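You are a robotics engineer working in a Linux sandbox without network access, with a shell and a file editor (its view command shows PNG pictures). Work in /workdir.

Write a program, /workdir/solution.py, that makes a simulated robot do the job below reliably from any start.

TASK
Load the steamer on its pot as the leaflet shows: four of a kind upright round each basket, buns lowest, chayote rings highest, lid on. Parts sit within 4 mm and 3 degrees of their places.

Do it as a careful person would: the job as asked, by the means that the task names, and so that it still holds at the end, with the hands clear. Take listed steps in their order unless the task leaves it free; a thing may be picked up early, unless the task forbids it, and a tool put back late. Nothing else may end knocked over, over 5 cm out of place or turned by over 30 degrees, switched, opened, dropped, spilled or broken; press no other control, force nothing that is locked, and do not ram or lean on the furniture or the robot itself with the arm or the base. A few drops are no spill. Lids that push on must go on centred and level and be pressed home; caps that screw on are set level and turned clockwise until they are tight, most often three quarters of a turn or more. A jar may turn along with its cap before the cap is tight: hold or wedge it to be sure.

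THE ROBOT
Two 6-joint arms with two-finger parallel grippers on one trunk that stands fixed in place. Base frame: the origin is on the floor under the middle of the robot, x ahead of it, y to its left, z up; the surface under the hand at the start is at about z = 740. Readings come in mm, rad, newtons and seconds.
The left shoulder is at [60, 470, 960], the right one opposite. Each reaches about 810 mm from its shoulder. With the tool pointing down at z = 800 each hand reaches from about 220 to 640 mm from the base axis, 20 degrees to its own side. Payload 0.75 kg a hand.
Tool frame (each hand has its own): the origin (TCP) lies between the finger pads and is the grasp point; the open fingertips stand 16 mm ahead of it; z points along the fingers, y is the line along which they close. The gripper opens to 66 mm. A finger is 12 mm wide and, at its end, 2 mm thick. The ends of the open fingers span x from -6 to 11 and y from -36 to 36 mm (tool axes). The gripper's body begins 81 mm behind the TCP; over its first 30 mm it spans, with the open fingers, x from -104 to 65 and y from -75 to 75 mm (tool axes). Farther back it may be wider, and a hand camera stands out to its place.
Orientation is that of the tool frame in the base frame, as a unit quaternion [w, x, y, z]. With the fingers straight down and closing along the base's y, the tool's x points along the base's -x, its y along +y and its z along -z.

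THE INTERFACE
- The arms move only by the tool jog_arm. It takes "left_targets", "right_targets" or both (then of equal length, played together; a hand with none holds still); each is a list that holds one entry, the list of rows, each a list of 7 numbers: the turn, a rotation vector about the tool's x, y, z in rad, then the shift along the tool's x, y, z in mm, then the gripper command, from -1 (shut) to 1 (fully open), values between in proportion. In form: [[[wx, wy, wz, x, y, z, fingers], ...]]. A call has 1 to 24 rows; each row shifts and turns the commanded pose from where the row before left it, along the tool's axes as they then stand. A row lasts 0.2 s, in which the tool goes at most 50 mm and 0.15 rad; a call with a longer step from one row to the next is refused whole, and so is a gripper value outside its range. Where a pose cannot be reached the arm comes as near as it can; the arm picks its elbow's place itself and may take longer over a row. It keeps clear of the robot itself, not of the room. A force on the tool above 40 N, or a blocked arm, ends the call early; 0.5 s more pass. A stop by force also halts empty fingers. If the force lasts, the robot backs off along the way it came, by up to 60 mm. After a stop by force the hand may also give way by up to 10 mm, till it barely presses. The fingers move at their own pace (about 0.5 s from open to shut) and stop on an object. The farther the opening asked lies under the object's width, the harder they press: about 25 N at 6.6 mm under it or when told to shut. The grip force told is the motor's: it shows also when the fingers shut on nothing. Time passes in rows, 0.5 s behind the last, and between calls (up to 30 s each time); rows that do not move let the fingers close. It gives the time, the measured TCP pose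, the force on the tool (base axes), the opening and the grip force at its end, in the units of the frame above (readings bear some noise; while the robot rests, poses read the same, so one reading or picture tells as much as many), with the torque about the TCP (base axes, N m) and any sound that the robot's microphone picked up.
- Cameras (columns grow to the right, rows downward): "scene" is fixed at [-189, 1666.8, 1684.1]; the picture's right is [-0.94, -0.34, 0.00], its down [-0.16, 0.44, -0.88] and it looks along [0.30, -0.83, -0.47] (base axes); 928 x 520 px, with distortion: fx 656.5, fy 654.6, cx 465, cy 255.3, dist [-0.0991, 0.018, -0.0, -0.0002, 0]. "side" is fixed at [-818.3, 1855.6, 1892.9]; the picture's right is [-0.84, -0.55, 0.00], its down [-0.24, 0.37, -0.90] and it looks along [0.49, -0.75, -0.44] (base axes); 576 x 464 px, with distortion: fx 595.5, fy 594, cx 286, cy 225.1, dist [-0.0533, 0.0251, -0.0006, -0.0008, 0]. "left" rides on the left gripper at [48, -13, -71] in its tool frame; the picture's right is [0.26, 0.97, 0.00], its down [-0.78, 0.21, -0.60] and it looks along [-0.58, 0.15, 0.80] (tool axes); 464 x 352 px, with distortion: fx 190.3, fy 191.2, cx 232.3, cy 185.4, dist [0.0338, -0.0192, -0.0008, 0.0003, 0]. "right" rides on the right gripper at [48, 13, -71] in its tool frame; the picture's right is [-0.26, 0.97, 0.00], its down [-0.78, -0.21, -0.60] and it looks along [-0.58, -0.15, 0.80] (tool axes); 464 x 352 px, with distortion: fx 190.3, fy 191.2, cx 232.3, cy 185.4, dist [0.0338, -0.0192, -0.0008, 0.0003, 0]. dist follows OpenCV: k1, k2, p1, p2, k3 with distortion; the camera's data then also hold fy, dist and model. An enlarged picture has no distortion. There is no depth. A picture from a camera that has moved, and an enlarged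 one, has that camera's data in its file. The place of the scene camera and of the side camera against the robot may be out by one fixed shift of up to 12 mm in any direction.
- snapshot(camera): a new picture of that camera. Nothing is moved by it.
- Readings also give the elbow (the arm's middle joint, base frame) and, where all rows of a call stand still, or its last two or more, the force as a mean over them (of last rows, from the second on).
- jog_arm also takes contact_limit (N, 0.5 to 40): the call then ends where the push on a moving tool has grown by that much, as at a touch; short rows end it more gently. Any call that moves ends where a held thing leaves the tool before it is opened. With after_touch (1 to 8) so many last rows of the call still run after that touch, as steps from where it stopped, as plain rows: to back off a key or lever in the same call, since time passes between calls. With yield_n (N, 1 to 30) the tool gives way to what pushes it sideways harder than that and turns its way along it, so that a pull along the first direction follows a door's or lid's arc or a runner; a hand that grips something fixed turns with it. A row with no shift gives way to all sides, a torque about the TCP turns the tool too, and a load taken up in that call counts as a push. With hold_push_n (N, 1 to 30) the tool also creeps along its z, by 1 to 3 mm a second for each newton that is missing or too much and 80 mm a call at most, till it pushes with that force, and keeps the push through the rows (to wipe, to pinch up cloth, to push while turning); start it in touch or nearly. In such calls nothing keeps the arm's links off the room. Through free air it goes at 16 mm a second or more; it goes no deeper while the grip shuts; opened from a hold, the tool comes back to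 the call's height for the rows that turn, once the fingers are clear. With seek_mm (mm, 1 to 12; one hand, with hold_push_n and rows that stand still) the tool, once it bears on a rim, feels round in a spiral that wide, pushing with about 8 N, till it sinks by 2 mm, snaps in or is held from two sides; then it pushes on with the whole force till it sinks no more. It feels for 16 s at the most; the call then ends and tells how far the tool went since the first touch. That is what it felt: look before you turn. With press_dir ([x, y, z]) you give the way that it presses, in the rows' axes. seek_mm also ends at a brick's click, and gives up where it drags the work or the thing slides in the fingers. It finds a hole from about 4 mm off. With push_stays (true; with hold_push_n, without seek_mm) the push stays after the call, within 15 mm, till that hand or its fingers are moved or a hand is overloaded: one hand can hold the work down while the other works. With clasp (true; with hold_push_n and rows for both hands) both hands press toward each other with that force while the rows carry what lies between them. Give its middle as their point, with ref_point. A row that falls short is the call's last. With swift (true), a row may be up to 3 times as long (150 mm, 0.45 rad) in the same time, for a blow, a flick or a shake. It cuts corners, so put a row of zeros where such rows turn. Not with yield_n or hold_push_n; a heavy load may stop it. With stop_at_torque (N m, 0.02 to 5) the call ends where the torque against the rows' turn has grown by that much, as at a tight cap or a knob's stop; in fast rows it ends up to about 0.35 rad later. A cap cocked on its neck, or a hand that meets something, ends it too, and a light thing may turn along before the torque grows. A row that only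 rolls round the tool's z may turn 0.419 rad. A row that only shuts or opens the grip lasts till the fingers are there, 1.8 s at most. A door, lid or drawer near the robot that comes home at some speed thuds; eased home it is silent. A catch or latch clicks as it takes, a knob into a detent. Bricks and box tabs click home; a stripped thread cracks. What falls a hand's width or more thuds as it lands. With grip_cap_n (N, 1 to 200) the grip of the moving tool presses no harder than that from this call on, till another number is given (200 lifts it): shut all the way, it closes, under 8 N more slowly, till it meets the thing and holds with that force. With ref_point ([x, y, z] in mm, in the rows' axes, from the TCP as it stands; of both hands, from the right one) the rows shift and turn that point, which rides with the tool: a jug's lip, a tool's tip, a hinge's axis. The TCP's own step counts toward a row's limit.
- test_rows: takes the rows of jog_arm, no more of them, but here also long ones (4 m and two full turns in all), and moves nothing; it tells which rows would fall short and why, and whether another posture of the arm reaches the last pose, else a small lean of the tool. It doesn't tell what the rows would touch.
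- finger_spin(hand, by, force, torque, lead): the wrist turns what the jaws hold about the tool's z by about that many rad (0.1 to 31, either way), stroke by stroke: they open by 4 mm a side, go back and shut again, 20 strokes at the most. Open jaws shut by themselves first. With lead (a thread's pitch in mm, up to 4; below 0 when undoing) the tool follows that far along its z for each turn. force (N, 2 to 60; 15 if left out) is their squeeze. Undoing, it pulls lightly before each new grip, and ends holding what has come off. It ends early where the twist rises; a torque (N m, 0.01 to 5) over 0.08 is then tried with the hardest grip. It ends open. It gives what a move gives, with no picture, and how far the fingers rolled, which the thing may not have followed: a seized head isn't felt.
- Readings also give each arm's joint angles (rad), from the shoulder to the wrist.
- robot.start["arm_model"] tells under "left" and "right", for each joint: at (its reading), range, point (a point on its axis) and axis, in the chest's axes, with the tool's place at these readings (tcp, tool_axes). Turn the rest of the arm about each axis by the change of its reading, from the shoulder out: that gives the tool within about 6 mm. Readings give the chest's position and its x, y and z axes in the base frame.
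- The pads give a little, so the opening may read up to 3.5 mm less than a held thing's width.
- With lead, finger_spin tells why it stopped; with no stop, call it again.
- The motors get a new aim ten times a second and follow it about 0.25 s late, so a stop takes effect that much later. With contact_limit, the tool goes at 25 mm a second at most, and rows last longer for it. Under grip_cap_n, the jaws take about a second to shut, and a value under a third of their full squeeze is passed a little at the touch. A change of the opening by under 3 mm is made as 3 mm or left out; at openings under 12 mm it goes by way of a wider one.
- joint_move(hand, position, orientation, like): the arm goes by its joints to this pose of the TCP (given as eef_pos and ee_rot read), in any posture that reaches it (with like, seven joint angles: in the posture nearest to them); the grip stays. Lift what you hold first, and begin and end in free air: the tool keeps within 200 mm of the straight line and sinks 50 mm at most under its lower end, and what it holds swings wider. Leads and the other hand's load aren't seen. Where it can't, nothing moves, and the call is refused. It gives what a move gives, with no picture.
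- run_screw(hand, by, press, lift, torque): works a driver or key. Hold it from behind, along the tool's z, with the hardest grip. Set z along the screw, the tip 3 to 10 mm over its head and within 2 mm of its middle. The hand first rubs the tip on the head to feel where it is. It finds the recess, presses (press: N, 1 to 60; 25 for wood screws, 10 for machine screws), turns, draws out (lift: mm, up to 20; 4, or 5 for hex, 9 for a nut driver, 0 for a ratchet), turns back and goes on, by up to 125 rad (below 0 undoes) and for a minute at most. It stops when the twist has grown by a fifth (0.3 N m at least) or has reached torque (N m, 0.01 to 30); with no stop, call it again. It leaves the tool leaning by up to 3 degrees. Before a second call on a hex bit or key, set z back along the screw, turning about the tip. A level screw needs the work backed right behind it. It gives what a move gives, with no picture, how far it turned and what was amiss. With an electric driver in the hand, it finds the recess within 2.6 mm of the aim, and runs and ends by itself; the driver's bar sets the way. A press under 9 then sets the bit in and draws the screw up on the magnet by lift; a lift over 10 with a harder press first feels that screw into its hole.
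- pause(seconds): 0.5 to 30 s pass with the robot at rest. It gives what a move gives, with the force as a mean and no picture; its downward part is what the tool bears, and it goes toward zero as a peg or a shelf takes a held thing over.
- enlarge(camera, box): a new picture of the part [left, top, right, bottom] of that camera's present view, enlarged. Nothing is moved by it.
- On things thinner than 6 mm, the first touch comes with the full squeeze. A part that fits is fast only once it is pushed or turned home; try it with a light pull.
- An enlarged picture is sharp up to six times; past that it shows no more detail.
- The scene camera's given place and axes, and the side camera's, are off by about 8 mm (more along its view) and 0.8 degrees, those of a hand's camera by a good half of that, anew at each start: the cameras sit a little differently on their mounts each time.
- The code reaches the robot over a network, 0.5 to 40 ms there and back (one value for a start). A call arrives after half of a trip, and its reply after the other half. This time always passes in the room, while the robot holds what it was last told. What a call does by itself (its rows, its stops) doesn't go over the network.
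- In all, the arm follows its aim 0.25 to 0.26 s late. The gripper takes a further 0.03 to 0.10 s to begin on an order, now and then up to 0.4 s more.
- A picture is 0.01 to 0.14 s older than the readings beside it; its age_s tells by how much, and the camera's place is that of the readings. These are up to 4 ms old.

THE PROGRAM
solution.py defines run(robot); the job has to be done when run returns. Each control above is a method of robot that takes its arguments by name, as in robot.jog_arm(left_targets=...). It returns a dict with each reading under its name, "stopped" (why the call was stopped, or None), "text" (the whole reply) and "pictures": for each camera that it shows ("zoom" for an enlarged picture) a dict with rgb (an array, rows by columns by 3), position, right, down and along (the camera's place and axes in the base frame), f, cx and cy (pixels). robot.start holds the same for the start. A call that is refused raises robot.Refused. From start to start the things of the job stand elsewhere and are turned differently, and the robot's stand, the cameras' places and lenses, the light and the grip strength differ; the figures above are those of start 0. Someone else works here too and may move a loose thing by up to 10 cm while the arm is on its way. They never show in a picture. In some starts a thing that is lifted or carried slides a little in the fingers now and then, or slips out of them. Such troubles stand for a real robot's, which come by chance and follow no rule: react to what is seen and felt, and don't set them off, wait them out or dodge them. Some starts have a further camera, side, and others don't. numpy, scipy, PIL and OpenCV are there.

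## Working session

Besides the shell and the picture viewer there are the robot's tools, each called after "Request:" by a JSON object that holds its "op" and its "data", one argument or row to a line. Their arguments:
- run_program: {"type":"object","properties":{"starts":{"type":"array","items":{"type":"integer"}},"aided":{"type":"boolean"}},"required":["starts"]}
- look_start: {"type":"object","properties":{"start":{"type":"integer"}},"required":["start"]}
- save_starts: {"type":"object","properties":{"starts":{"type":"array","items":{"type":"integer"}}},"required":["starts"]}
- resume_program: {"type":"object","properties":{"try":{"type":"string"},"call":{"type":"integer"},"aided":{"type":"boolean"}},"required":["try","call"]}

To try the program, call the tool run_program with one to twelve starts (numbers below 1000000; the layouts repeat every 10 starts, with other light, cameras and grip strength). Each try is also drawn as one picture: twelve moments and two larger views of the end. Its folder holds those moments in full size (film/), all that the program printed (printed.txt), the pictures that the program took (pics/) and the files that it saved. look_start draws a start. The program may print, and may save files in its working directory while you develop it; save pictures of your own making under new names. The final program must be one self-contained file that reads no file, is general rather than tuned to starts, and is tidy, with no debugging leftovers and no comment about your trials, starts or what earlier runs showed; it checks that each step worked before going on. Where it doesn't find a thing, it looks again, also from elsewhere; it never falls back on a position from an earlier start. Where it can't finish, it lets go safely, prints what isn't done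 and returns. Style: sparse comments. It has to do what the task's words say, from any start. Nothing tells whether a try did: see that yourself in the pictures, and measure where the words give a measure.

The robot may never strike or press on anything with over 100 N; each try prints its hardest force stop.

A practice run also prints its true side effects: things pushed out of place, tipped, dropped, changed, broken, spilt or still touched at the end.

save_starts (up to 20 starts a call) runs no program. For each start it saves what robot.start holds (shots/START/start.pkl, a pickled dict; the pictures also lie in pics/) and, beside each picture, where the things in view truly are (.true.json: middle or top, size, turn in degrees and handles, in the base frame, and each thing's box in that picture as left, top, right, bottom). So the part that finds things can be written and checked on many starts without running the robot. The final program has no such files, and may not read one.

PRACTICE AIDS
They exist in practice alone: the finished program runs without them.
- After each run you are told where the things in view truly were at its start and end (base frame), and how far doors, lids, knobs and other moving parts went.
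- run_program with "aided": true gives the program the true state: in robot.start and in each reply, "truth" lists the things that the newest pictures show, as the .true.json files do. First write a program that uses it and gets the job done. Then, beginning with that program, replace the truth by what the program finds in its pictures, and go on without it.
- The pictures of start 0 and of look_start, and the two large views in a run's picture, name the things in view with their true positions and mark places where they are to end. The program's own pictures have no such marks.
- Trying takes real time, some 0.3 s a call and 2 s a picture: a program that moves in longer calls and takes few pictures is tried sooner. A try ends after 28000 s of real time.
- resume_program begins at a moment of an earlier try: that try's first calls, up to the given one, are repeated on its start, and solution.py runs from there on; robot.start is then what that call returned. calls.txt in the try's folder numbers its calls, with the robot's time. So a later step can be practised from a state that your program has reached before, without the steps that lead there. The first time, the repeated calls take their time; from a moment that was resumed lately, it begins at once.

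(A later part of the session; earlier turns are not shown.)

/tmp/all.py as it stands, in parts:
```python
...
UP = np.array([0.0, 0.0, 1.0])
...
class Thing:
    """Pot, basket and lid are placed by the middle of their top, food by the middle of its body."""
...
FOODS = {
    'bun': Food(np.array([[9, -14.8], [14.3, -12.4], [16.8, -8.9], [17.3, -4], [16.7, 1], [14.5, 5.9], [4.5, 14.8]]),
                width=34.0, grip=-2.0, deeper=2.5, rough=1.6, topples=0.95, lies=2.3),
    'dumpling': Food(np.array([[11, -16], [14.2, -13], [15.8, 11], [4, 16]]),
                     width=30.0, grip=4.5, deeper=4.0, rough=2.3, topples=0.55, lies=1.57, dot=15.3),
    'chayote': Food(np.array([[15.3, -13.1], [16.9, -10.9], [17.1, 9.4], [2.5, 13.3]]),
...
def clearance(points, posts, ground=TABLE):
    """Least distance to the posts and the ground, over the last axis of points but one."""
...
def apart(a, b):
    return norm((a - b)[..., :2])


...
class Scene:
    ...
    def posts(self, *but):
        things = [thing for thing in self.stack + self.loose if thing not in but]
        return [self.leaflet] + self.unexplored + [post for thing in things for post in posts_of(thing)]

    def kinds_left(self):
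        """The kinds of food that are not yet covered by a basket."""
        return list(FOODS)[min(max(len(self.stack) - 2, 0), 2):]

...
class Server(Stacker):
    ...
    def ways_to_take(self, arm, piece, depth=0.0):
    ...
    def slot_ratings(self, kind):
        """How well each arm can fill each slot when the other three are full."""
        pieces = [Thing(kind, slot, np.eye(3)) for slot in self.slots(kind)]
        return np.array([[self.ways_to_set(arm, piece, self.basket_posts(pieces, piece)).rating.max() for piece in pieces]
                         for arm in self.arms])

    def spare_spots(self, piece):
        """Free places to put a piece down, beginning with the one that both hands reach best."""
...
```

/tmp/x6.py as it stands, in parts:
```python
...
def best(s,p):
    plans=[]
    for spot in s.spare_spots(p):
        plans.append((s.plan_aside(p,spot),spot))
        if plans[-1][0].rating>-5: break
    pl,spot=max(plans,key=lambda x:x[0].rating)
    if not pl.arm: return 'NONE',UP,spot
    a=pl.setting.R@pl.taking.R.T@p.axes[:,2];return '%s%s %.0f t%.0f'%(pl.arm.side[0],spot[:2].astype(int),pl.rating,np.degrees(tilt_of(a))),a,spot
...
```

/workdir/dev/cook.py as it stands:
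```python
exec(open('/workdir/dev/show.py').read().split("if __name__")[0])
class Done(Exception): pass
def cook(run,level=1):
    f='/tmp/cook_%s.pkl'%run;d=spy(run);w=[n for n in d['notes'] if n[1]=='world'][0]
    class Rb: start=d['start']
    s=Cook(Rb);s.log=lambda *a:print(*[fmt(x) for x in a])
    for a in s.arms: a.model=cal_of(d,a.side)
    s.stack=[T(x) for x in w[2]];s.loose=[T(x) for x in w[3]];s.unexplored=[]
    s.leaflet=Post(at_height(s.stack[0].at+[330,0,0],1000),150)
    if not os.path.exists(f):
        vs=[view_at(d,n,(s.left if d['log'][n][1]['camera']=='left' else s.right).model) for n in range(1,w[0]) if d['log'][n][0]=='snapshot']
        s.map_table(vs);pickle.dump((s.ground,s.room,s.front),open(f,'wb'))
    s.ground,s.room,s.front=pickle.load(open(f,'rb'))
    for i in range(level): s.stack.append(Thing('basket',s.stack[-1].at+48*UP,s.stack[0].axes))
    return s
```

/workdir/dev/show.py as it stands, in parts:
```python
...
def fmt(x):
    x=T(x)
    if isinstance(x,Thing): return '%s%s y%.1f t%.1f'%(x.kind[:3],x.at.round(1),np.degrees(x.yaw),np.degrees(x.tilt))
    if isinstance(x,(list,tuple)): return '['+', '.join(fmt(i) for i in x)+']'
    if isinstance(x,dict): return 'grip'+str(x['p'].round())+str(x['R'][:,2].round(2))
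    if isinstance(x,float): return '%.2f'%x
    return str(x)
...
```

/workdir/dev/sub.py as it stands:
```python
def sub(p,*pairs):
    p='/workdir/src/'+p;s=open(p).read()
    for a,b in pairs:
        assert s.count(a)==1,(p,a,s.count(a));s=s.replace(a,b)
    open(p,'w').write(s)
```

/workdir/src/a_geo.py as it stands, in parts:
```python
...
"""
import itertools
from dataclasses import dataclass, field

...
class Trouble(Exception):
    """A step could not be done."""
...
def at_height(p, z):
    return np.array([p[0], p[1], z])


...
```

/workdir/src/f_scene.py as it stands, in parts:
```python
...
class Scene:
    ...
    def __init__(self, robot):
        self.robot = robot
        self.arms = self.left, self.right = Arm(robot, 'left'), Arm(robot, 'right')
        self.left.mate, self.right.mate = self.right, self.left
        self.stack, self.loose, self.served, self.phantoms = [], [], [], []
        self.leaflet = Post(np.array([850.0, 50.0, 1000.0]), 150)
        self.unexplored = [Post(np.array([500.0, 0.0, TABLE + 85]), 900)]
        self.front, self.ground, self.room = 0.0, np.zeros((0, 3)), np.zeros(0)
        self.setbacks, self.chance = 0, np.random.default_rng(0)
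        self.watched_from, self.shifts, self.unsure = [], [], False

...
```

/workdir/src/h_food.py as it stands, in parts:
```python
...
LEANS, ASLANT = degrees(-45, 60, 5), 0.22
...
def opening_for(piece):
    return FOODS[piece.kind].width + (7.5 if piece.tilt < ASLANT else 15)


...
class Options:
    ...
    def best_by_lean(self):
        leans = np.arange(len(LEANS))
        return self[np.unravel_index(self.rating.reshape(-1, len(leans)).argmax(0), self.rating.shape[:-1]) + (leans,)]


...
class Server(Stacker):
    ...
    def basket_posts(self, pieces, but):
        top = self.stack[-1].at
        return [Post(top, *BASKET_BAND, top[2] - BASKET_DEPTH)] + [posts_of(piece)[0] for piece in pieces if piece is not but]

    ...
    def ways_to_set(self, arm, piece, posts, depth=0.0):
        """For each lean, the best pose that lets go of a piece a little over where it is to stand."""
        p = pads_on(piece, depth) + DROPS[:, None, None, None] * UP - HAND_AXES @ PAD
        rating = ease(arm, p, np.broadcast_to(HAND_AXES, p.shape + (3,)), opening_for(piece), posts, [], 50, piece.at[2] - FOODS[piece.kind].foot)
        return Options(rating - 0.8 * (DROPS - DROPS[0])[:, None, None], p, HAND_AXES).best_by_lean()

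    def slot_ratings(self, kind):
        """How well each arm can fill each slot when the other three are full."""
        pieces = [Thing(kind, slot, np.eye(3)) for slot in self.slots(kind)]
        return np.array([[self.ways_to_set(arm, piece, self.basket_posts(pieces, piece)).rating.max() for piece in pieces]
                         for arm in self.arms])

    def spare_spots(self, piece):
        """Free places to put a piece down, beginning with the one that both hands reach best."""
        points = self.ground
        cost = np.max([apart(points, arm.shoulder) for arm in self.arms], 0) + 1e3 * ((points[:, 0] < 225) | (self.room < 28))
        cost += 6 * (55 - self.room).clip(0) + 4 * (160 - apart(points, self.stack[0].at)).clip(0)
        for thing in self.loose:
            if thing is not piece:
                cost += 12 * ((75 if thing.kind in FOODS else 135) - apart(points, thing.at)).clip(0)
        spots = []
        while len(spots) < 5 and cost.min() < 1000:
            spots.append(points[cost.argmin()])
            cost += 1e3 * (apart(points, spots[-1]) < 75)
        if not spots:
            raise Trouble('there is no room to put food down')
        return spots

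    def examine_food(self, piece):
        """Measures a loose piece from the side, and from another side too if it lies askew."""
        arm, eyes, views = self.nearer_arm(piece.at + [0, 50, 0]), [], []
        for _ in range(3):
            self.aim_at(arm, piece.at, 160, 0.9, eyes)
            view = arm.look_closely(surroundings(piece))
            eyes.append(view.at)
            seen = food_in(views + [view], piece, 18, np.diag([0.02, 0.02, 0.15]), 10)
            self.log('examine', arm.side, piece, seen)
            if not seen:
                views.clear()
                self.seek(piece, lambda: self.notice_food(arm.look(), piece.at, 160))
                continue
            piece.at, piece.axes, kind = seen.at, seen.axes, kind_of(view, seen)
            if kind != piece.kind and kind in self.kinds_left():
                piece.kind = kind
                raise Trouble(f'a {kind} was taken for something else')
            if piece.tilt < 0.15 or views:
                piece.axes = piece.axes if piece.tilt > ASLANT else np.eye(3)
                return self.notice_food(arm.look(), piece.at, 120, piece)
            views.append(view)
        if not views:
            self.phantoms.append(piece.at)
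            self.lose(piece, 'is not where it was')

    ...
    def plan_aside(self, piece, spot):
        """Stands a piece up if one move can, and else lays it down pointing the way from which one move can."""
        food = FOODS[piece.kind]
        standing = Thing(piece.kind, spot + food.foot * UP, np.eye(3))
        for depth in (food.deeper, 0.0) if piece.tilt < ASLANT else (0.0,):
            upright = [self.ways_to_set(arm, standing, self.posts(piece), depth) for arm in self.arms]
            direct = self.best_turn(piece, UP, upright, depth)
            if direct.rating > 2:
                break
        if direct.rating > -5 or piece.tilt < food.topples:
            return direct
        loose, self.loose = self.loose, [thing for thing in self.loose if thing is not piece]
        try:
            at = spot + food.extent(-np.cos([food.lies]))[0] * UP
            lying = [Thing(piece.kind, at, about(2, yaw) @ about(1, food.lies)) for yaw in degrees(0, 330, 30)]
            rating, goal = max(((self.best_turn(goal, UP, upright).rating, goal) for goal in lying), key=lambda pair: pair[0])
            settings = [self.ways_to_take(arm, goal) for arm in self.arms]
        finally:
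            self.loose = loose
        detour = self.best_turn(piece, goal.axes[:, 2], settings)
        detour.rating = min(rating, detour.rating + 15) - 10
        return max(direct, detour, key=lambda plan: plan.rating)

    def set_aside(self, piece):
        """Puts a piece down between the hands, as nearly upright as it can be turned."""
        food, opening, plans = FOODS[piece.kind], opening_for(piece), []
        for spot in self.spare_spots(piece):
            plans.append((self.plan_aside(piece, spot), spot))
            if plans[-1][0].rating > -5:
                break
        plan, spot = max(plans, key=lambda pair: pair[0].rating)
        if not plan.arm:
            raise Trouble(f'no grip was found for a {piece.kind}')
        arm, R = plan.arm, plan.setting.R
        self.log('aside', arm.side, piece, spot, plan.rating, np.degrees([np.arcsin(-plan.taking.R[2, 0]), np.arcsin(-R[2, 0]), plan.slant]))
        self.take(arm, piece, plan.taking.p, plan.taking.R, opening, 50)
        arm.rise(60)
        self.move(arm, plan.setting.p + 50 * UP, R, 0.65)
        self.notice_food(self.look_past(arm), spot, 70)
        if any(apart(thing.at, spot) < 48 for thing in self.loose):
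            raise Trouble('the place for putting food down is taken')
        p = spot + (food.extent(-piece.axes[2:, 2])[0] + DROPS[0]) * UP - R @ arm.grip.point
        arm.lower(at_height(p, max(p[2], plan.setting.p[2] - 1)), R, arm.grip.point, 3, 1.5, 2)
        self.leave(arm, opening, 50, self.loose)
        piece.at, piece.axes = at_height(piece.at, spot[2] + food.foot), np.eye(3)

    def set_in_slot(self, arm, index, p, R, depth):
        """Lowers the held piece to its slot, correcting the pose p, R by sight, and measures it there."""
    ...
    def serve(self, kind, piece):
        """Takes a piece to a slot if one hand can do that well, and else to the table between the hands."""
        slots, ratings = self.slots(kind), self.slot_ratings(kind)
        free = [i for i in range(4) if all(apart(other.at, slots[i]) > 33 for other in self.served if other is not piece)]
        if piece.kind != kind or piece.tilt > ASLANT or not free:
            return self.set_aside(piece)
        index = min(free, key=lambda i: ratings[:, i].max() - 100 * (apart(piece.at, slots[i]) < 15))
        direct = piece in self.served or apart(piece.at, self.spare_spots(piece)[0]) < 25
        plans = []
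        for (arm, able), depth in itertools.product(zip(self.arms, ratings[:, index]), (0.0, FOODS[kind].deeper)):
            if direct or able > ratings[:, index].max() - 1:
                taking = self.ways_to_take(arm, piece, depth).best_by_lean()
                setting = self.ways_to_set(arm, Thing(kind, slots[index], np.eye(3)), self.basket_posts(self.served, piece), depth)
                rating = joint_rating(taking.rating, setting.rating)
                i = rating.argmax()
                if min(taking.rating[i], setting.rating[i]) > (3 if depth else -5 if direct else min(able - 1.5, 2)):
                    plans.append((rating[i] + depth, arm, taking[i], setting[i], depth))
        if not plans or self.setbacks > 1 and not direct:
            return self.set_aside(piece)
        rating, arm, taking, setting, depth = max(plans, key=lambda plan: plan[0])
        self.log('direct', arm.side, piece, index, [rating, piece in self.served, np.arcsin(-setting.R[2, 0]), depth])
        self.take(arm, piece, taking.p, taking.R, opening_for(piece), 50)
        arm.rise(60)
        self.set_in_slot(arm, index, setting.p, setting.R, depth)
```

```bash
cd /workdir && cat src/e_arm.py
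```

```text
# ---------------------------------------------------------------- room and paths

@dataclass
class Post:
    """An upright cylinder with its top at top[2]; hollow down to floor if it has a bore."""
    top: np.ndarray
    radius: float
    bore: float = 0.0
    floor: float = 0.0


def corner_gap(beside, above):
    return np.where((beside > 0) & (above > 0), np.hypot(beside, above), np.maximum(beside, above))


def clearance(points, posts, ground=TABLE):
    """Least distance to the posts and the ground, over the last axis of points but one."""
    x, y, z = points[..., 0], points[..., 1], points[..., 2]
    least = (z - ground).min(-1)
    for post in posts:
        r = np.hypot(x - post.top[0], y - post.top[1])
        gap = corner_gap(np.maximum(r - post.radius, post.bore - r) if post.bore else r - post.radius, z - post.top[2])
        if post.bore:
            gap = np.minimum(gap, np.where(r < post.radius, z - post.floor, np.inf))
        least = np.minimum(least, gap.min(-1))
    return least


def carried(p, R, points):
    return p[..., None, :] + points @ np.swapaxes(R, -1, -2)


def gap_between(body, other):
    return norm(body[..., ::4, None, :] - other[::4]).min((-1, -2))


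def hidden_share(points, eye, body):
    """Share of the points that a body hides from an eye."""
    ways, offsets = unit(eye[..., None, :] - points), body[..., None, ::2, :] - points[:, None]
    along = apply(offsets, ways).clip(0)
    return (((offsets ** 2).sum(-1) - along ** 2).min(-1) < 25 ** 2).mean(-1)


def raised(q, height, back):
    """A posture with the wrist at this height over the shoulder, drawn back, and the hand turned as before."""
    _, R, _, wrist = chain(q)
    height = min(height, 340)
    reach = min(max(norm(wrist[:2]) - back, 250), np.sqrt(585 ** 2 - height ** 2))
    new = solve_chain(reach * heading(q[0]) + height * UP + HAND * R[:, 2], R)
    new[5] = q[5] + wrap(new[5] - q[5])
    return new.clip(JOINT_LOW, JOINT_HIGH)


def polyline(corners, count):
    corners = np.array(corners)
    steps = np.linspace(0, len(corners) - 1, count * (len(corners) - 1) + 1)
    return np.stack([np.interp(steps, np.arange(len(corners)), column) for column in corners.T], -1)


# ---------------------------------------------------------------- arms

@dataclass
class Grip:
    """The hand's pose in the axes of the thing it holds; several poses along a first axis."""
    p: np.ndarray
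    R: np.ndarray

    def __getitem__(self, which):
        return Grip(self.p[which], self.R[which])

    @property
    def point(self):
        """The thing's place in tool axes."""
        return -self.p @ self.R

    def hand(self, at, axes):
        return at + apply(axes, self.p), axes @ self.R


class Arm:
    """Moves one hand to true poses, making up for sag and friction in its joints."""

    def __init__(self, robot, side):
        self.robot, self.side = robot, side
        self.model = ArmModel(side, robot.start)
        self.shoulder = SHOULDER[side]
        self.fingers = 1.0
        self.mate = self.held = self.grip = self.origin = None
        self.load = np.zeros((0, 3))
        self.note(robot.start)
        self.aim, self.rows = None, 0
        self.view_of(robot.start['pictures'][side]).balance_white()

    def note(self, reply):
        signs = np.array([-1, 1, 1, -1, 1, -1]) if self.side == 'left' else 1
        q = np.array(reply[self.side + '_joint angles'])[[0, 1, 3, 4, 5, 6]] * signs
        p = chain(q)[0]
        slopes = (chain(q + 1e-4 * np.eye(6))[0] - p).T / 1e-4
        miss = reply[self.side + '_eef_pos'] - self.shoulder - p
        self.q = q + slopes.T @ np.linalg.solve(slopes @ slopes.T + 200 ** 2 * np.eye(3), miss)
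        self.width = reply[self.side + '_gripper_width']
        self.reply = reply

    def pose(self):
        return self.model.pose(self.q)

    def hold(self, thing):
        """Notes where a thing sits in the hand."""
        p, R = self.pose()
        self.held, self.grip = thing, Grip((p - thing.at) @ thing.axes, thing.axes.T @ R)
        self.load = (thing.hull() - p) @ R

    def let_go(self):
        self.held, self.load = None, np.zeros((0, 3))

    def holding(self):
        """The held thing, brought up to date with the hand's pose."""
        p, R = self.pose()
        self.held.at, self.held.axes = p + R @ self.grip.point, R @ self.grip.R.T
        return self.held

    def deck_gap(self, q):
        """Distance of the hand from the robot's deck, which the arms' feet make wider and higher."""
        p, R = chain(q)[:2]
        fingers, housing = gripper_points(56)
        points = carried(p + self.shoulder, R, np.concatenate([fingers[::11], housing]))
        foot = np.abs(points[..., 1]) > 370
        return corner_gap(points[..., 0] - 172 - 25 * foot, points[..., 2] - 833 - 35 * foot).min(-1)

    def reaches(self, p, R, margin=0.0):
        q = self.model.joints(p, R)
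        return (joint_margin(q) > margin) & (p[..., 0].min() > 400 or self.deck_gap(q) > 14)

    def lags(self, q):
        """How far the aim has to lead the joints to move them down and to move them up."""
        t = gravity_torques(q)
        sag = (np.array([0, 1, 0, 0, 0, 0]) + np.array([0, 2.8, 3.2, 11, 8, 0]) * t) / 1000
        band = (np.array([5, 3.2, 7.5, 2, 2, 5]) + np.array([0, 1.3, 0, 0, 0, 0]) * np.abs(t)) / 1000
        return -sag - band, -sag + band

    def reset_aim(self):
        """Gives the arm a known aim where it stands; jogs only ever add to the last one."""
        self.aim = self.q + np.mean(self.lags(self.q), 0)
        self.aim, self.rows = self.aim.clip(JOINT_LOW - 0.1, JOINT_HIGH + 0.085), 0
        p, R = chain(self.aim)[:2]
        x, y, z, w = Rotation.from_matrix(R).as_quat().tolist()
        self.note(self.robot.joint_move(hand=self.side, position=(p + self.shoulder).tolist(), orientation=[w, x, y, z],
                                        like=list(self.reply[self.side + '_joint angles'])))

    def jog(self, aims, **options):
        rows, last = [], self.aim
        for aim in np.clip(aims, JOINT_LOW - 0.15, JOINT_HIGH + 0.088):
            parts = 1
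            while True:
                p, R = chain(np.linspace(last, aim, parts + 1))[:2]
                back = np.swapaxes(R[:-1], 1, 2)
                turns, shifts = turn_vector(back @ R[1:]), apply(back, np.diff(p, axis=0))
                if norm(turns).max() < 0.147 and norm(shifts).max() < 49:
                    break
                parts += 1
            rows += np.c_[turns, shifts, np.full(parts, self.fingers)].tolist()
            last = aim
        self.aim, self.rows = None, self.rows + len(rows)
        for i in range(0, len(rows), 24):
            self.note(self.robot.jog_arm(**{self.side + '_targets': [rows[i:i + 24]]}, **options))
            if self.reply['stopped'] or 'out of reach' in self.reply['text']:
                raise Halt(f'the {self.side} arm was {self.reply["stopped"] or "out of reach"}')
        self.aim = last

    def follow(self, path):
        """Takes the joints through path, a row for each of its points."""
        if self.aim is None:
            self.reset_aim()
        low, high = self.lags(np.vstack([self.q, path]))
        play = np.clip((self.aim - self.q - low[0]) / (high[0] - low[0]), 0, 1)
        aims = []
        for i, step in enumerate(np.diff(np.vstack([self.q, path]), axis=0), 1):
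            play = np.clip(play + step / 0.005, 0, 1)
            aims.append(path[i - 1] + low[i] + play * (high[i] - low[i]))
        self.jog(aims + aims[-1:])

    def glide(self, q, speed):
        """Follows close-set postures with a gentle start and stop; speed is a share of the fastest."""
        p, R = chain(q)[:2]
        turns = norm(turn_vector(np.swapaxes(R[:-1], 1, 2) @ R[1:]))
        costs = np.max([norm(np.diff(p, axis=0)) / 42, turns / 0.125, np.abs(np.diff(q, axis=0)).max(1) / 0.16], 0)
        clock = np.r_[0, np.cumsum(costs / speed + 1e-9)]
        pieces = int(np.ceil(clock[-1] / 19))
        count = int(np.ceil(clock[-1] / pieces)) + 2
        steps = np.minimum(np.minimum(np.arange(1, count + 1), np.arange(count, 0, -1)) / 3, 1)
        for piece in range(pieces):
            times = (piece + np.cumsum(steps) / steps.sum()) * clock[-1] / pieces
            self.follow(np.stack([np.interp(times, clock, joint) for joint in q.T], -1))

    def line(self, p, R, speed=0.3):
        p0, R0 = self.pose()
        share = np.linspace(0, 1, 21)[1:, None]
        q = np.vstack([self.q, self.model.joints(p0 + share * (p - p0), R0 @ turn(share * turn_vector(R0.T @ R)))])
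        if joint_margin(q[1:]).min() < -0.16 or np.abs(np.diff(q, axis=0)).max() > 0.6:
            raise Trouble(f'the {self.side} arm cannot follow its path')
        self.glide(q, speed)

    def settle(self, goal, point, across=1.2, below=1.5, above=1.5, tries=8, axes=None):
        """Nudges elbow and wrist, which stick least, until a point of the hand is at the goal.

        With axes, the hand is also turned to their yaw.
        """
        last, stuck, gain = np.zeros(3), 0, 1.0
        for attempt in range(tries + 1):
            p, R = self.model.pose(self.q + np.vstack([np.zeros(6), 1e-4 * np.eye(6)]))
            spins = np.zeros(7) if axes is None else 70 * turn_vector(R @ axes.T)[:, 2]
            misses = np.c_[goal - p - R @ point, -spins]
            miss, slack = misses[0, :3], 1 + 0.06 * attempt
            gain *= 0.6 if miss @ last < -0.5 * last @ last - 1 else 1
            last, stuck = miss, (stuck + 1) * (miss[2] < -above and abs(miss[2] - last[2]) < 0.25)
            level = -above * slack < miss[2] < below * slack
            touching = miss[2] < -above and self.reply[self.side + '_ft_force'][2] > 6
            if level and max(norm(miss[:2]), abs(spins[0])) < across * slack or attempt == tries or stuck > 2 or touching:
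                return miss
            rows, joints = ([0, 1], [3, 4]) if -0.7 * above < miss[2] < 0.7 * below else ([0, 1, 2], [2, 3, 4])
            if axes is not None:
                rows, joints = rows + [3], joints + [5]
            slopes, step = (misses[0] - misses[1:]).T / 1e-4, np.zeros(6)
            step[joints] = np.linalg.lstsq(slopes[np.ix_(rows, joints)], 0.7 * misses[0, rows], rcond=0.05)[0]
            low, high = self.lags(self.q)
            lead = self.aim - self.q
            step += 0.5 * np.where(step > 0, np.maximum(high - lead, 0), np.minimum(low - lead, 0)) * (np.abs(step) > 1e-3)
            if attempt == 0:
                step[:2] = (np.clip(lead, 0.75 * low + 0.25 * high, 0.25 * low + 0.75 * high) - lead)[:2]
            self.jog([self.aim + gain * step / 2, self.aim + gain * step])

    def rise(self, height, speed=0.45):
        """Goes straight up, or as far as the arm reaches."""
        p, R = self.pose()
        heights = np.linspace(0, height, 11)
        heights = heights[np.cumprod(self.reaches(p + heights[:, None] * UP, R, -0.09)) > 0]
        if len(heights) > 1:
            self.line(p + heights[-1] * UP, R, speed)

    def lower(self, p, R, point, across=1.2, below=1.5, above=1.5):
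        """Comes down to a pose, easing a point of the hand the last bit; gives that point's miss."""
        self.line(p + 6 * UP, R)
        return self.settle(p + R @ point, point, across, below, above)

    def forearm(self, q):
        """Points along the forearm's underside."""
        _, _, elbow, wrist = chain(q)
        return self.shoulder - 35 * UP + np.stack([wrist + share * (elbow - wrist) for share in (0.2, 0.4, 0.6)], -2)

    def body(self, p, R, width=None):
        """Points on the hand, its load and the forearm."""
        fingers, housing = gripper_points(self.width if width is None else width)
        hand = carried(p, R, np.concatenate([fingers[::2], housing, self.load]))
        return np.concatenate([hand, self.forearm(self.model.joints(p, R))], -2)

    def gap_to_mate(self, p, R):
        return gap_between(self.body(p, R), self.mate.body(*self.mate.pose()))

    def travel(self, p, R, posts, speed=1.0):
        """Goes to a pose, over or round the posts and the other hand."""
        if self.rows > 150:
            self.reset_aim()
        ends = np.array([self.q, self.model.joints(p, R)])
        if joint_margin(ends[1]) < -0.12:
            raise Trouble(f'the {self.side} arm cannot reach {p.round()}')
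        heights = chain(ends)[3][:, 2]
        routes = [ends] + [[ends[0], *(raised(end, heights.max() + rise, back) for end in ends), ends[1]]
                           for rise, back in sorted(itertools.product((0, 40, 80, 130, 190, 260), (0, 70, 160)), key=sum)]
        routes += [[ends[0], raised(ends[0], heights[0], back), *(raised(end, heights.max() + rise, back) for end in ends),
                    raised(ends[1], heights[1], back), ends[1]] for rise in (0, 80, 190) for back in (70, 160)]
        best = (-np.inf, None)
        for route in routes:
            path = polyline(route, 20)
            poses = self.model.pose(path)
            gaps = np.min([clearance(self.body(*poses), posts), self.deck_gap(path), self.gap_to_mate(*poses) - 25], 0)
            gone = np.r_[0, np.cumsum(norm(np.diff(poses[0], axis=0)))]
            wanted = np.minimum(25, np.minimum(gaps[0] + 0.1 * gone, gaps[-1] + 0.1 * (gone[-1] - gone)) - 2)
            best = max(best, ((gaps - wanted).min(), path), key=lambda found: found[0])
            if best[0] >= 0:
                break
        if best[0] < -8:
            raise Trouble(f'the {self.side} arm finds no free way')
        self.glide(best[1], speed)

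    def preset_fingers(self, width):
        """Sets the opening that the fingers take up during the next move."""
        self.fingers = float(np.clip(width / 33 - 1, -1, 1))

    def set_fingers(self, width, force=None):
        if self.aim is None:
            self.reset_aim()
        self.preset_fingers(width)
        self.jog([self.aim], **({'grip_cap_n': force} if force else {}))

    def view_of(self, picture):
        return View(self.model, picture, self.width)

    def look(self):
        return self.view_of(self.robot.snapshot(camera=self.side)['pictures'][self.side])

    def look_closely(self, points):
        """An enlarged picture of the part of the view that holds the points."""
        at, axes = self.model.camera(self.q)
        local = (points - at) @ axes
        pixels = local[:, :2] / np.maximum(local[:, 2:], 1.0) * self.model.lens[0] + self.model.lens[1:]
        size = np.array(self.robot.start['pictures'][self.side]['rgb'].shape[1::-1])
        low, high = pixels.min(0).clip(0, size), pixels.max(0).clip(0, size)
        half = size / 2 * np.clip(((high - low) / size).max(), 0.22, 1)
        middle = np.clip((low + high) / 2, half, size - half)
        reply = self.robot.enlarge(camera=self.side, box=[int(edge) for edge in np.r_[middle - half, middle + half]])
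        return self.view_of(reply['pictures']['zoom'])

    def viewpoints(self, target, distances, leans, posts):
        """Free poses that show the target above the fingers, with the camera's place in each."""
        spin, lean, distance = grid(degrees(-180, 165, 15), leans, distances)
        R = tool_axes(bearing(target - self.shoulder) + spin, lean)
        eye = target - distance[:, None] * (R @ LINE_OF_SIGHT)
        p = eye - R @ self.model.camera_at
        good = self.reaches(p, R, 0.05) & (p[:, 0] > 215) & (self.model.joints(p, R)[:, 4] < 1.85)
        p, R, eye = p[good], R[good], eye[good]
        free = clearance(self.body(p, R), posts) > 30
        return p[free], R[free], eye[free]

    def effort(self, p, R):
        return norm((self.model.joints(p, R) - self.q) * [2, 2, 1.5, 1, 1, 0.6])
```

```bash
cd /workdir && cat dev/show.py | head -70; python3 dev/show.py 023_start125 0 90 | cut -c1-200 | head -20
```

```text
exec(open('/workdir/dev/load.py').read())
def T(x): return Thing(**x) if isinstance(x,dict) and 'kind' in x else x
def fmt(x):
    x=T(x)
    if isinstance(x,Thing): return '%s%s y%.1f t%.1f'%(x.kind[:3],x.at.round(1),np.degrees(x.yaw),np.degrees(x.tilt))
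    if isinstance(x,(list,tuple)): return '['+', '.join(fmt(i) for i in x)+']'
    if isinstance(x,dict): return 'grip'+str(x['p'].round())+str(x['R'][:,2].round(2))
    if isinstance(x,float): return '%.2f'%x
    return str(x)
def last_pic(d,n): return max(i for i in range(n) if d['log'][i][0] in('snapshot','enlarge'))
def overlay(v,things):
    im=v.rgb.clip(0,255).astype(np.uint8).copy()
    for t,col in zip(things,[(255,0,0),(0,255,0),(0,0,255),(255,255,0)]):
        t=T(t)
        if not isinstance(t,Thing): continue
        if t.kind in FOODS:
            P=np.concatenate([circle(t.at+z*t.axes[:,2],r,40,t.axes[:,2]) for r,z in FOODS[t.kind].profile]);cv2.polylines(im,[cv2.convexHull(v.project(P).round().astype(np.int32))],True,col,1);dots(im,v.project(t.at+14*t.axes[:,2]),col,2)
        else: dots(im,v.project(circle(t.at,72,120,t.axes[:,2])),col,1)
    return im
def show(run,notes,cols=3,name='a',scale=.9):
    d=spy(run);M={s:cal_of(d,s) for s in('left','right')};ims=[]
    for n in notes(d) if callable(notes) else notes:
        if isinstance(n,int): k,things=n,[]
        else: k,things=last_pic(d,n[0]),[x for x in n[2:] if x is None or isinstance(x,dict)]
        v=view_at(d,k,M[d['log'][k][1]['camera']]);im=overlay(v,things);cv2.putText(im,'%s %d %s'%(run[4:],k,d['log'][k][1]['camera'][0]),(3,16),0,.55,(255,0,255),2);ims.append(im)
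    if name: sheet(ims,cols,name,scale)
    return ims
def notes(run,a=0,b=1e9,skip=('cal','world')):
    for n in spy(run)['notes']:
        if a<=n[0]<=b and n[1] not in skip: print(n[0],*[fmt(x) for x in n[1:]])
if __name__=='__main__' and len(sys.argv)>1: notes(sys.argv[1],*[int(x) for x in sys.argv[2:4]])
73 plan basket 6.00 5.95 1.00 grip[ 16.  70. -11.][ 0. -0. -1.]
78 hover left bas[391.5 278.8 805.8] y88.5 t0.1 bas[391.7 278.1 805.8] y88.5 t0.1
80 down [-0.37  1.09 -1.81]
81 shut basket 4.00
84 rim2 [-0.07 -0.15  0.17]
86 watch bas[395.6  48.5 901.6] y6.4 t2.7 bas[396.9  49.7 896.4] y7.8 t2.8 pot[404.6  36.1 809.6] y6.3 t0.0
87 align -0.24
89 watch bas[404.4  33.9 876.7] y6.1 t2.6 bas[404.5  34.1 876.7] y6.0 t2.7 pot[404.6  36.1 809.6] y6.3 t0.0
```

View /workdir/runs/023_start125/film.png

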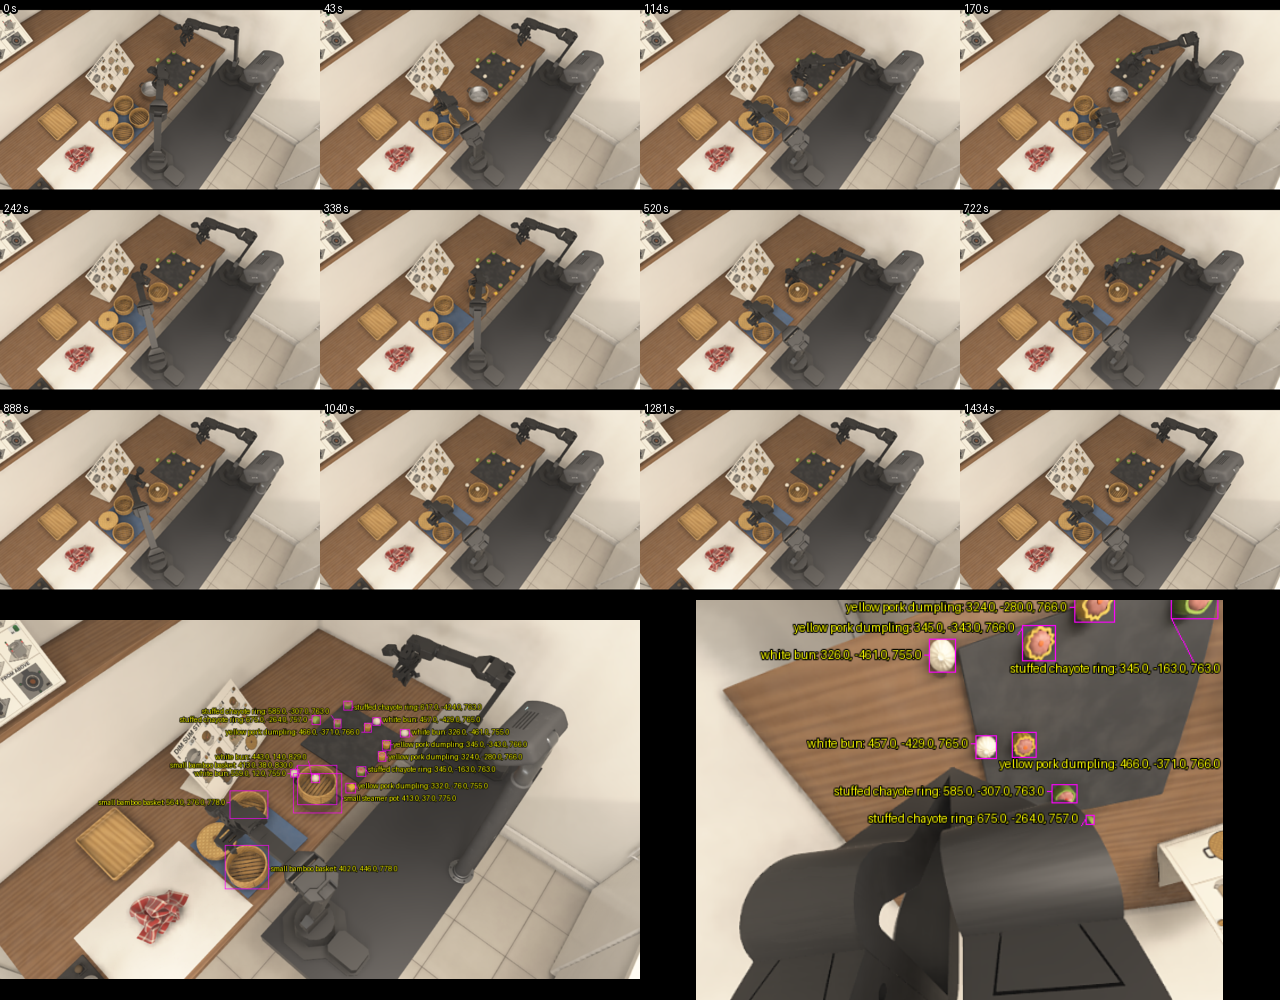

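```bash
cd /workdir && cat > /tmp/m1.py <<'EOF'
exec(open('/workdir/dev/cook.py').read())
import time
s=cook('023_start125');print(fmt(s.stack),s.front)
s.loose=[t for t in s.loose if t.kind in FOODS or apart(t.at,np.array([391,278,0]))>30]
piece=min((t for t in s.loose if t.kind=='bun'),key=lambda t:apart(t.at,np.array([500,-160,0])));s.loose.remove(piece)
print(s.slot_ratings('bun').round(1))
print([x.round() for x in s.spare_spots(piece)])
slots=s.slots('bun');full=[Thing('bun',x,np.eye(3)) for x in slots]
t0=time.time()
for x in range(300,620,30):
    row=''
    for y in range(210,-200,-30):
        i=apart(s.ground,np.array([x,y,0])).argmin();g=s.ground[i]
        if apart(g,np.array([x,y,0]))>5 or s.room[i]<20 or apart(g,s.stack[0].at)<95: row+='    .    ';continue
        t=Thing('bun',g+14.8*UP,np.eye(3))
        r=[s.ways_to_take(a,t).rating.max() for a in s.arms]
        row+='%4.0f/%-4.0f'%tuple(r)
    print(x,row)
print(time.time()-t0)
EOF
python3 /tmp/m1.py
```

```text
[pot[404.4  36.  810. ] y6.3 t0.0, bas[404.4  36.  858. ] y6.3 t0.0] 266.3515559396622
[[4.  4.  4.  3. ]
 [0.2 0.7 0.9 0.5]]
[array([560.,  -0., 740.]), array([528., -68., 740.]), array([ 416., -176.,  750.]), array([560.,  76., 740.]), array([636.,  -0., 740.])]
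300     .       5/4      5/3      5/5      5/3      1/-20  -20/-20    4/4      5/5       .        .       3/5       .        .    
330     .       5/-11    5/-7     5/-0      .        .        .        .     -18/1       .        .        .        .        .    
360     .       5/-82    5/-81     .        .        .        .        .        .     -27/4     -1/5       .     -20/5     -2/5   
390     .       5/-83    5/-81     .        .        .        .        .        .     -70/5    -55/5       .      -8/5    -28/5   
420     .       5/-99    5/-82     .        .        .        .        .        .     -80/5    -81/5       .     -36/5    -99/5   
450     .       5/-99   -1/-99     .        .        .        .        .        .     -81/5    -81/5       .     -61/5    -99/5   
480     .       5/-99    5/-99    2/-83     .        .        .        .     -81/5    -81/5    -81/5       .     -99/5    -99/5   
510     .       5/-99    5/-99    3/-99    1/-82  -58/-81  -80/-81  -81/-0   -81/5    -81/5    -82/5       .        .     -99/5   
540     .       2/-99    5/-99    4/-99  -30/-99  -33/-82  -81/-72  -81/-20  -81/5    -82/5    -99/5       .        .     -99/5   
570     .     -26/-99   -0/-99  -20/-99  -16/-99  -44/-99  -73/-61  -81/-21  -81/1    -99/5    -99/5       .        .     -99/5   
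600     .     -42/-99  -34/-99  -54/-99  -49/-99  -81/-99  -81/-99  -82/-74  -99/-37  -99/-7   -99/5       .        .        .    
6.141969919204712
```

```bash
cd /workdir && cat > /tmp/e2.py <<'EOF'
exec(open('dev/sub.py').read())
s=open('src/h_food.py').read()
a=s.index("    def spare_spots(self, piece):");b=s.index("    def examine_food(self, piece):")
s=s[:a]+'''    def free_spots(self, piece):
        """Other places to put a piece down, beginning with those that are safe and near to both hands."""
        points = self.ground[(self.ground[:, 0] > 225) & (self.room > 24)]
        cost = np.max([apart(points, arm.shoulder) for arm in self.arms], 0)
        cost += 6 * (55 - self.room[(self.ground[:, 0] > 225) & (self.room > 24)]).clip(0) + 4 * (160 - apart(points, self.stack[0].at)).clip(0)
        cost += 1e4 * (clearance(points[:, None], self.posts(piece), 0) < 28)
        cost += 1e4 * (apart(points, piece.at) < 35 * (piece.tilt < ASLANT))
        for thing in self.loose:
            if thing is not piece:
                cost += 12 * ((75 if thing.kind in FOODS else 135) - apart(points, thing.at)).clip(0)
        while cost.size and cost.min() < 1300:
            spot = points[cost.argmin()]
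            cost += 1e4 * (apart(points, spot) < 36)
            yield spot

    def spare_spots(self, piece, index):
        """A few free places well apart; with a slot's index, those from which a hand takes the piece there best."""
        settings = [] if index is None else [self.ways_to_slot(arm, piece, index).rating for arm in self.arms]
        enough, spots = min(np.max(settings, initial=-5) - 1.5, 2), []
        for spot in itertools.islice(self.free_spots(piece), 60):
            with self.without(piece):
                standing = Thing(piece.kind, spot + FOODS[piece.kind].foot * UP, np.eye(3))
                onward = max((np.minimum(self.ways_to_take(arm, standing).best_by_lean().rating, setting).max()
                              for arm, setting in zip(self.arms, settings)), default=enough)
            if onward < enough:
                spots.append((onward, spot))
            else:
                yield spot
        yield from (spot for _, spot in sorted(spots, key=lambda pair: -pair[0]))

'''+s[b:]
open('/tmp/h_try.py','w').write(s)
EOF
echo draft only
```

```text
draft only
```

```bash
cd /workdir && head -30 src/a_geo.py && cat > /tmp/e2.py <<'EOF'
exec(open('dev/sub.py').read())
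s=open('src/h_food.py').read()
a=s.index("    def spare_spots(self, piece):");b=s.index("    def examine_food(self, piece):")
s=s[:a]+'''    @contextlib.contextmanager
    def without(self, piece):
        """Plans as if a piece had been lifted."""
        loose, self.loose = self.loose, [thing for thing in self.loose if thing is not piece]
        try:
            yield
        finally:
            self.loose = loose

    def free_spots(self, piece):
        """Other places to put a piece down, beginning with those that are roomy and near to both hands."""
        points = self.ground
        cost = np.max([apart(points, arm.shoulder) for arm in self.arms], 0)
        cost += 6 * (55 - self.room).clip(0) + 4 * (160 - apart(points, self.stack[0].at)).clip(0)
        for thing in self.loose:
            if thing is not piece:
                cost += 12 * ((75 if thing.kind in FOODS else 135) - apart(points, thing.at)).clip(0)
        cost[(points[:, 0] < 225) | (self.room < 24) | (clearance(points[:, None], self.posts(piece), 0) < 30)] = np.inf
        cost[apart(points, piece.at) < 36 * (piece.tilt < ASLANT)] = np.inf
        while cost.min(initial=np.inf) < 1300:
            spot = points[cost.argmin()]
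            cost[apart(points, spot) < 36] = np.inf
            yield spot

    def spare_spots(self, piece, index):
        """Free places, beginning with those to which a piece is easily brought, and from there to the slot of that index."""
        fetch = np.array([[self.ways_to_take(arm, piece).rating.max()] for arm in self.arms])
        onward = fetch if index is None else np.array([self.ways_to_slot(arm, piece, index).rating for arm in self.arms])
        enough, worse = min(fetch.max(), onward.max(), 3.5) - 1.5, []
        for spot in itertools.islice(self.free_spots(piece), 70):
            standing = Thing(piece.kind, spot + FOODS[piece.kind].foot * UP, np.eye(3))
            with self.without(piece):
                there = [self.ways_to_take(arm, standing).best_by_lean().rating for arm in self.arms]
            rating = min(np.minimum(there, fetch).max(), np.minimum(there, onward).max())
            if rating > enough:
                yield spot
            else:
                worse.append((rating, spot))
        yield from (spot for _, spot in sorted(worse, key=lambda pair: -pair[0]))

'''+s[b:]
open('src/h_food.py','w').write(s)
sub('h_food.py',
('''    def slot_ratings(self, kind):
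''','''    def ways_to_slot(self, arm, piece, index, depth=0.0):
        standing = Thing(piece.kind, self.slots(piece.kind)[index], np.eye(3))
        return self.ways_to_set(arm, standing, self.basket_posts(self.served, piece), depth)

    def slot_ratings(self, kind):
'''),
('''        loose, self.loose = self.loose, [thing for thing in self.loose if thing is not piece]
        try:
            at = spot + food''','''        with self.without(piece):
            at = spot + food'''),
('''            settings = [self.ways_to_take(arm, goal) for arm in self.arms]
        finally:
            self.loose = loose
''','''            settings = [self.ways_to_take(arm, goal) for arm in self.arms]
'''),
('''    def set_aside(self, piece):
        """Puts a piece down between the hands, as nearly upright as it can be turned."""
        food, opening, plans = FOODS[piece.kind], opening_for(piece), []
        for spot in self.spare_spots(piece):
            plans.append((self.plan_aside(piece, spot), spot))
            if plans[-1][0].rating > -5:
                break
        plan, spot = max(plans, key=lambda pair: pair[0].rating)
''','''    def set_aside(self, piece, index=None):
        """Puts a piece down between the hands, as nearly upright as it can be turned."""
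        food, opening, plans = FOODS[piece.kind], opening_for(piece), []
        for spot in itertools.islice(self.spare_spots(piece, index), 10):
            plans.append((self.plan_aside(piece, spot), spot))
            if plans[-1][0].rating > -5:
                break
        if not plans:
            raise Trouble('there is no room to put food down')
        plan, spot = max(plans, key=lambda pair: pair[0].rating)
'''),
('''        piece.at, piece.axes = at_height(piece.at, spot[2] + food.foot), np.eye(3)
''','''        piece.at, piece.axes = at_height(piece.at, spot[2] + food.foot), np.eye(3)
        self.handed_on = piece
'''),
('''        if piece.kind != kind or piece.tilt > ASLANT or not free:
            return self.set_aside(piece)
        index = min(free, key=lambda i: ratings[:, i].max() - 100 * (apart(piece.at, slots[i]) < 15))
        direct = piece in self.served or apart(piece.at, self.spare_spots(piece)[0]) < 25
        plans = []
''','''        if piece.kind != kind or not free:
            return self.set_aside(piece)
        index = min(free, key=lambda i: ratings[:, i].max() - 100 * (apart(piece.at, slots[i]) < 15))
        direct, plans = piece in self.served or piece is self.handed_on, []
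        if piece.tilt > ASLANT or self.setbacks > (3 if direct else 1):
            return self.set_aside(piece, index)
'''),
('''                taking = self.ways_to_take(arm, piece, depth).best_by_lean()
                setting = self.ways_to_set(arm, Thing(kind, slots[index], np.eye(3)), self.basket_posts(self.served, piece), depth)
''','''                taking, setting = self.ways_to_take(arm, piece, depth).best_by_lean(), self.ways_to_slot(arm, piece, index, depth)
'''),
('''        if not plans or self.setbacks > 1 and not direct:
            return self.set_aside(piece)
''','''        if not plans:
            return self.set_aside(piece, index)
'''))
sub('f_scene.py',("self.watched_from, self.shifts, self.unsure = [], [], False","self.watched_from, self.shifts, self.unsure, self.handed_on = [], [], False, None"))
sub('a_geo.py',("import itertools\n","import contextlib\nimport itertools\n"))
EOF
python3 /tmp/e2.py; cat dev/load.py | head -30
```

```text
"""Load a dim sum steamer: three baskets on the pot, four pieces of food in each, lid on top.

Lengths are in mm and angles in rad. All things are found with the hand cameras.
"""
import itertools
from dataclasses import dataclass, field

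import cv2
import numpy as np
from scipy.ndimage import gaussian_filter1d
from scipy.optimize import least_squares, minimize
from scipy.signal import fftconvolve
from scipy.spatial.transform import Rotation

TABLE, MAT = 740.0, 750.0
POT_RIM = 810.0
POT_BAND, BASKET_BAND = (77.0, 69.0), (74.7, 69.7)
BASKET_HEIGHT, BASKET_PITCH, BASKET_DEPTH = 56.0, 48.0, 44.0
LID_PITCH, KNOB_HEIGHT = 22.0, 18.0
SLAT_PITCH, SLAT_CONTRAST, WEAVE_PITCH = 15.0, 0.04, 9.87
SLOT_RADIUS = 37.0
DIP = np.radians(2.5)

SHOULDER = {'left': np.array([60.0, 470.0, 960.0]), 'right': np.array([60.0, -470.0, 960.0])}
UPPER_ARM, FOREARM, HAND = np.array([59.55, 0.0, 300.0]), 300.0, 199.75
ELBOW_STRAIGHT = np.arctan2(UPPER_ARM[0], UPPER_ARM[2])
JOINT_LOW = np.array([-1.9, -1.2, ELBOW_STRAIGHT + 0.28, -1.6, 0.25, -2.85])
JOINT_HIGH = np.array([1.9, 1.13, 2.7, 1.6, 2.08, 2.85])
FINGERTIP, PAD = np.array([3.5, 0.0, 16.0]), np.array([3.5, 0.0, 11.0])
FINGER_OUTLINE = np.array([[11.8, 7.7, 0.5], [8.4, 0.7, 16.8], [-1.5, 0.3, 15.7], [-6.4, 1.5, 0.5]])
import glob,pickle,time,sys,json,os
def _src(upto='z'):
    return ''.join(open(f).read() for f in sorted(glob.glob('/workdir/src/?_*.py')) if os.path.basename(f)[0]<=upto)
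exec(compile(_src(),'/tmp/all.py','exec'));open('/tmp/all.py','w').write(_src())
np.set_printoptions(precision=2,suppress=True,linewidth=200)
def sheet(ims,cols=4,name='a',scale=1):
    ims=[np.clip(i,0,255).astype(np.uint8) for i in ims];ims=[i if i.ndim==3 else np.dstack([i]*3) for i in ims]
    H=max(i.shape[0] for i in ims);W=max(i.shape[1] for i in ims)
    ims=[np.pad(i,((0,H-i.shape[0]),(0,W-i.shape[1]),(0,0))) for i in ims]
    while len(ims)%cols: ims.append(ims[0]*0)
    im=np.vstack([np.hstack(ims[i:i+cols]) for i in range(0,len(ims),cols)])
    if scale!=1: im=cv2.resize(im,None,fx=scale,fy=scale,interpolation=cv2.INTER_AREA if scale<1 else cv2.INTER_CUBIC)
    cv2.imwrite(f'/workdir/v/{name}.png',im[...,::-1])
def dots(im,u,col=(0,255,0),r=0,k=1):
    for p in np.reshape(u,(-1,2)):
        if np.abs(p).max()<5000: cv2.circle(im,(int(round((p[0]+.5)*k-.5)),int(round((p[1]+.5)*k-.5))),r,col,-1)
def start_of(s): return pickle.load(open(f'/workdir/shots/{s}/start.pkl','rb'))
def truth_of(s):
    th={}
    for f in glob.glob(f'/workdir/shots/{s}/pics/*.true.json'):
        for t in json.load(open(f))['things']: th[(t['name'],tuple(t['centre']))]=t
    return list(th.values())
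def spy(run):
    d=pickle.load(open(glob.glob(f'/workdir/runs/{run}/spy.pkl')[0],'rb'));return d
def pic_of(entry):
    p=list(entry[2]['pictures'].values())[0];return {**p,'rgb':cv2.imdecode(p['rgb'],1)}
def aims_of(d,side):
    out=[];p=R=None
    for n,(name,k,r) in enumerate(d['log']):
        if name=='joint_move' and k['hand']==side:
```

```bash
cd /workdir && cat > /tmp/e3.py <<'EOF'
exec(open('dev/sub.py').read())
sub('h_food.py',
('''        for thing in self.loose:
            if thing is not piece:
                cost += 12 * ((75 if thing.kind in FOODS else 135) - apart(points, thing.at)).clip(0)
        cost[(points[:, 0] < 225) | (self.room < 24) | (clearance(points[:, None], self.posts(piece), 0) < 30)] = np.inf
        cost[apart(points, piece.at) < 36 * (piece.tilt < ASLANT)] = np.inf
''','''        for thing in self.loose + self.stack[:1]:
            if thing is not piece:
                gap = apart(points, thing.at) - 60 * (thing.kind not in FOODS)
                cost += np.where(gap < 52, np.inf, 12 * (75 - gap).clip(0))
        cost[(points[:, 0] < 225) | (self.room < 24) | (apart(points, piece.at) < 36 * (piece.tilt < ASLANT))] = np.inf
'''))
EOF
python3 /tmp/e3.py; cat > /tmp/m2.py <<'EOF'
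exec(open('/workdir/dev/cook.py').read())
import time
def trial(run,shift=(0,0),levels=(1,3),verbose=True):
    out=[]
    for level in levels:
        s=cook(run,level);s.log=lambda *a:None
        for t in s.stack: t.at=t.at+[*shift,0]
        bs=sorted((t for t in s.loose if t.kind=='basket'),key=lambda t:apart(t.at,s.stack[0].at-[200,0,0]))[:level]
        kind=list(FOODS)[level-1]
        s.loose=[t for t in s.loose if t not in bs and (t.kind not in FOODS or t.kind in s.kinds_left())]
        if any(apart(t.at,s.stack[0].at)<(98 if t.kind in FOODS else 155) for t in s.loose): return None
        ratings=s.slot_ratings(kind)
        piece=max((t for t in s.loose if t.kind==kind),key=lambda t:-apart(t.at,s.right.shoulder))
        for index in (ratings[0].argmin(),(ratings[0]-ratings[1]).argmax()):
            t0=time.time();spot=next(s.spare_spots(piece,index),None)
            if spot is None: out.append('none');continue
            st=Thing(kind,spot+FOODS[kind].foot*UP,np.eye(3));r=s.plan_aside(piece,spot).rating
            with s.without(piece): on=max(np.minimum(s.ways_to_take(a,st).best_by_lean().rating,s.ways_to_slot(a,piece,index).rating).max() for a in s.arms)
            out.append('(%.0f,%.0f r%.0f) %.0f/%.0f[%.0f] %.1fs'%(*spot[:2],s.room[apart(s.ground,spot).argmin()],r,on,ratings[:,index].max(),time.time()-t0))
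    return out
if __name__=='__main__':
    for n in (125,130,121,122,123,124,126,127,128,129): print(n,*trial('023_start%d'%n),sep=' | ')
EOF
python3 /tmp/m2.py
```

```text
125 | (548,-36 r88) 7/3[3] 0.5s | (548,-36 r88) 7/5[4] 0.5s | (548,108 r95) 7/5[5] 1.2s | (548,108 r95) 7/5[5] 1.2s
130 | (270,-1 r56) 8/5[3] 0.8s | (270,-1 r56) 8/5[4] 0.8s | (270,-1 r56) 8/5[5] 0.8s | (270,-1 r56) 8/5[5] 0.8s
121 | (287,1 r58) 8/5[0] 0.8s | (287,1 r58) 8/5[1] 0.9s | (287,1 r58) 8/1[1] 0.9s | (287,1 r58) 8/4[3] 0.9s
122 | (328,-1 r56) 8/5[1] 0.9s | (328,-1 r56) 8/5[1] 0.9s | (328,-1 r56) 8/4[4] 0.9s | (328,-1 r56) 8/5[4] 0.9s
123 | (382,35 r56) 7/5[1] 0.9s | (382,35 r56) 7/5[1] 0.9s | (382,35 r56) 7/1[1] 0.8s | (382,35 r56) 7/4[4] 0.7s
124 | (287,32 r55) 8/5[4] 0.9s | (287,32 r55) 8/5[4] 0.9s | (287,32 r55) 8/5[5] 0.8s | (287,32 r55) 8/5[5] 0.8s
126 | (331,1 r56) 8/-6[-6] 0.8s | (331,1 r56) 8/-8[-8] 0.9s | (331,1 r56) 8/-7[-7] 0.7s | (331,1 r56) 8/-8[-8] 0.7s
127 | (247,20 r28) 7/5[4] 1.0s | (247,20 r28) 7/5[4] 1.0s | (255,4 r36) 7/5[5] 0.9s | (255,4 r36) 7/5[5] 0.8s
128 | (343,-45 r56) 8/5[1] 0.7s | (343,-45 r56) 8/4[1] 0.8s | (343,-45 r56) 8/2[2] 0.8s | (343,-45 r56) 8/5[2] 0.8s
129 | (337,30 r56) 8/5[1] 0.8s | (337,30 r56) 8/2[2] 0.8s | (337,30 r56) 8/5[3] 0.8s | (337,30 r56) 8/1[1] 0.8s
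```

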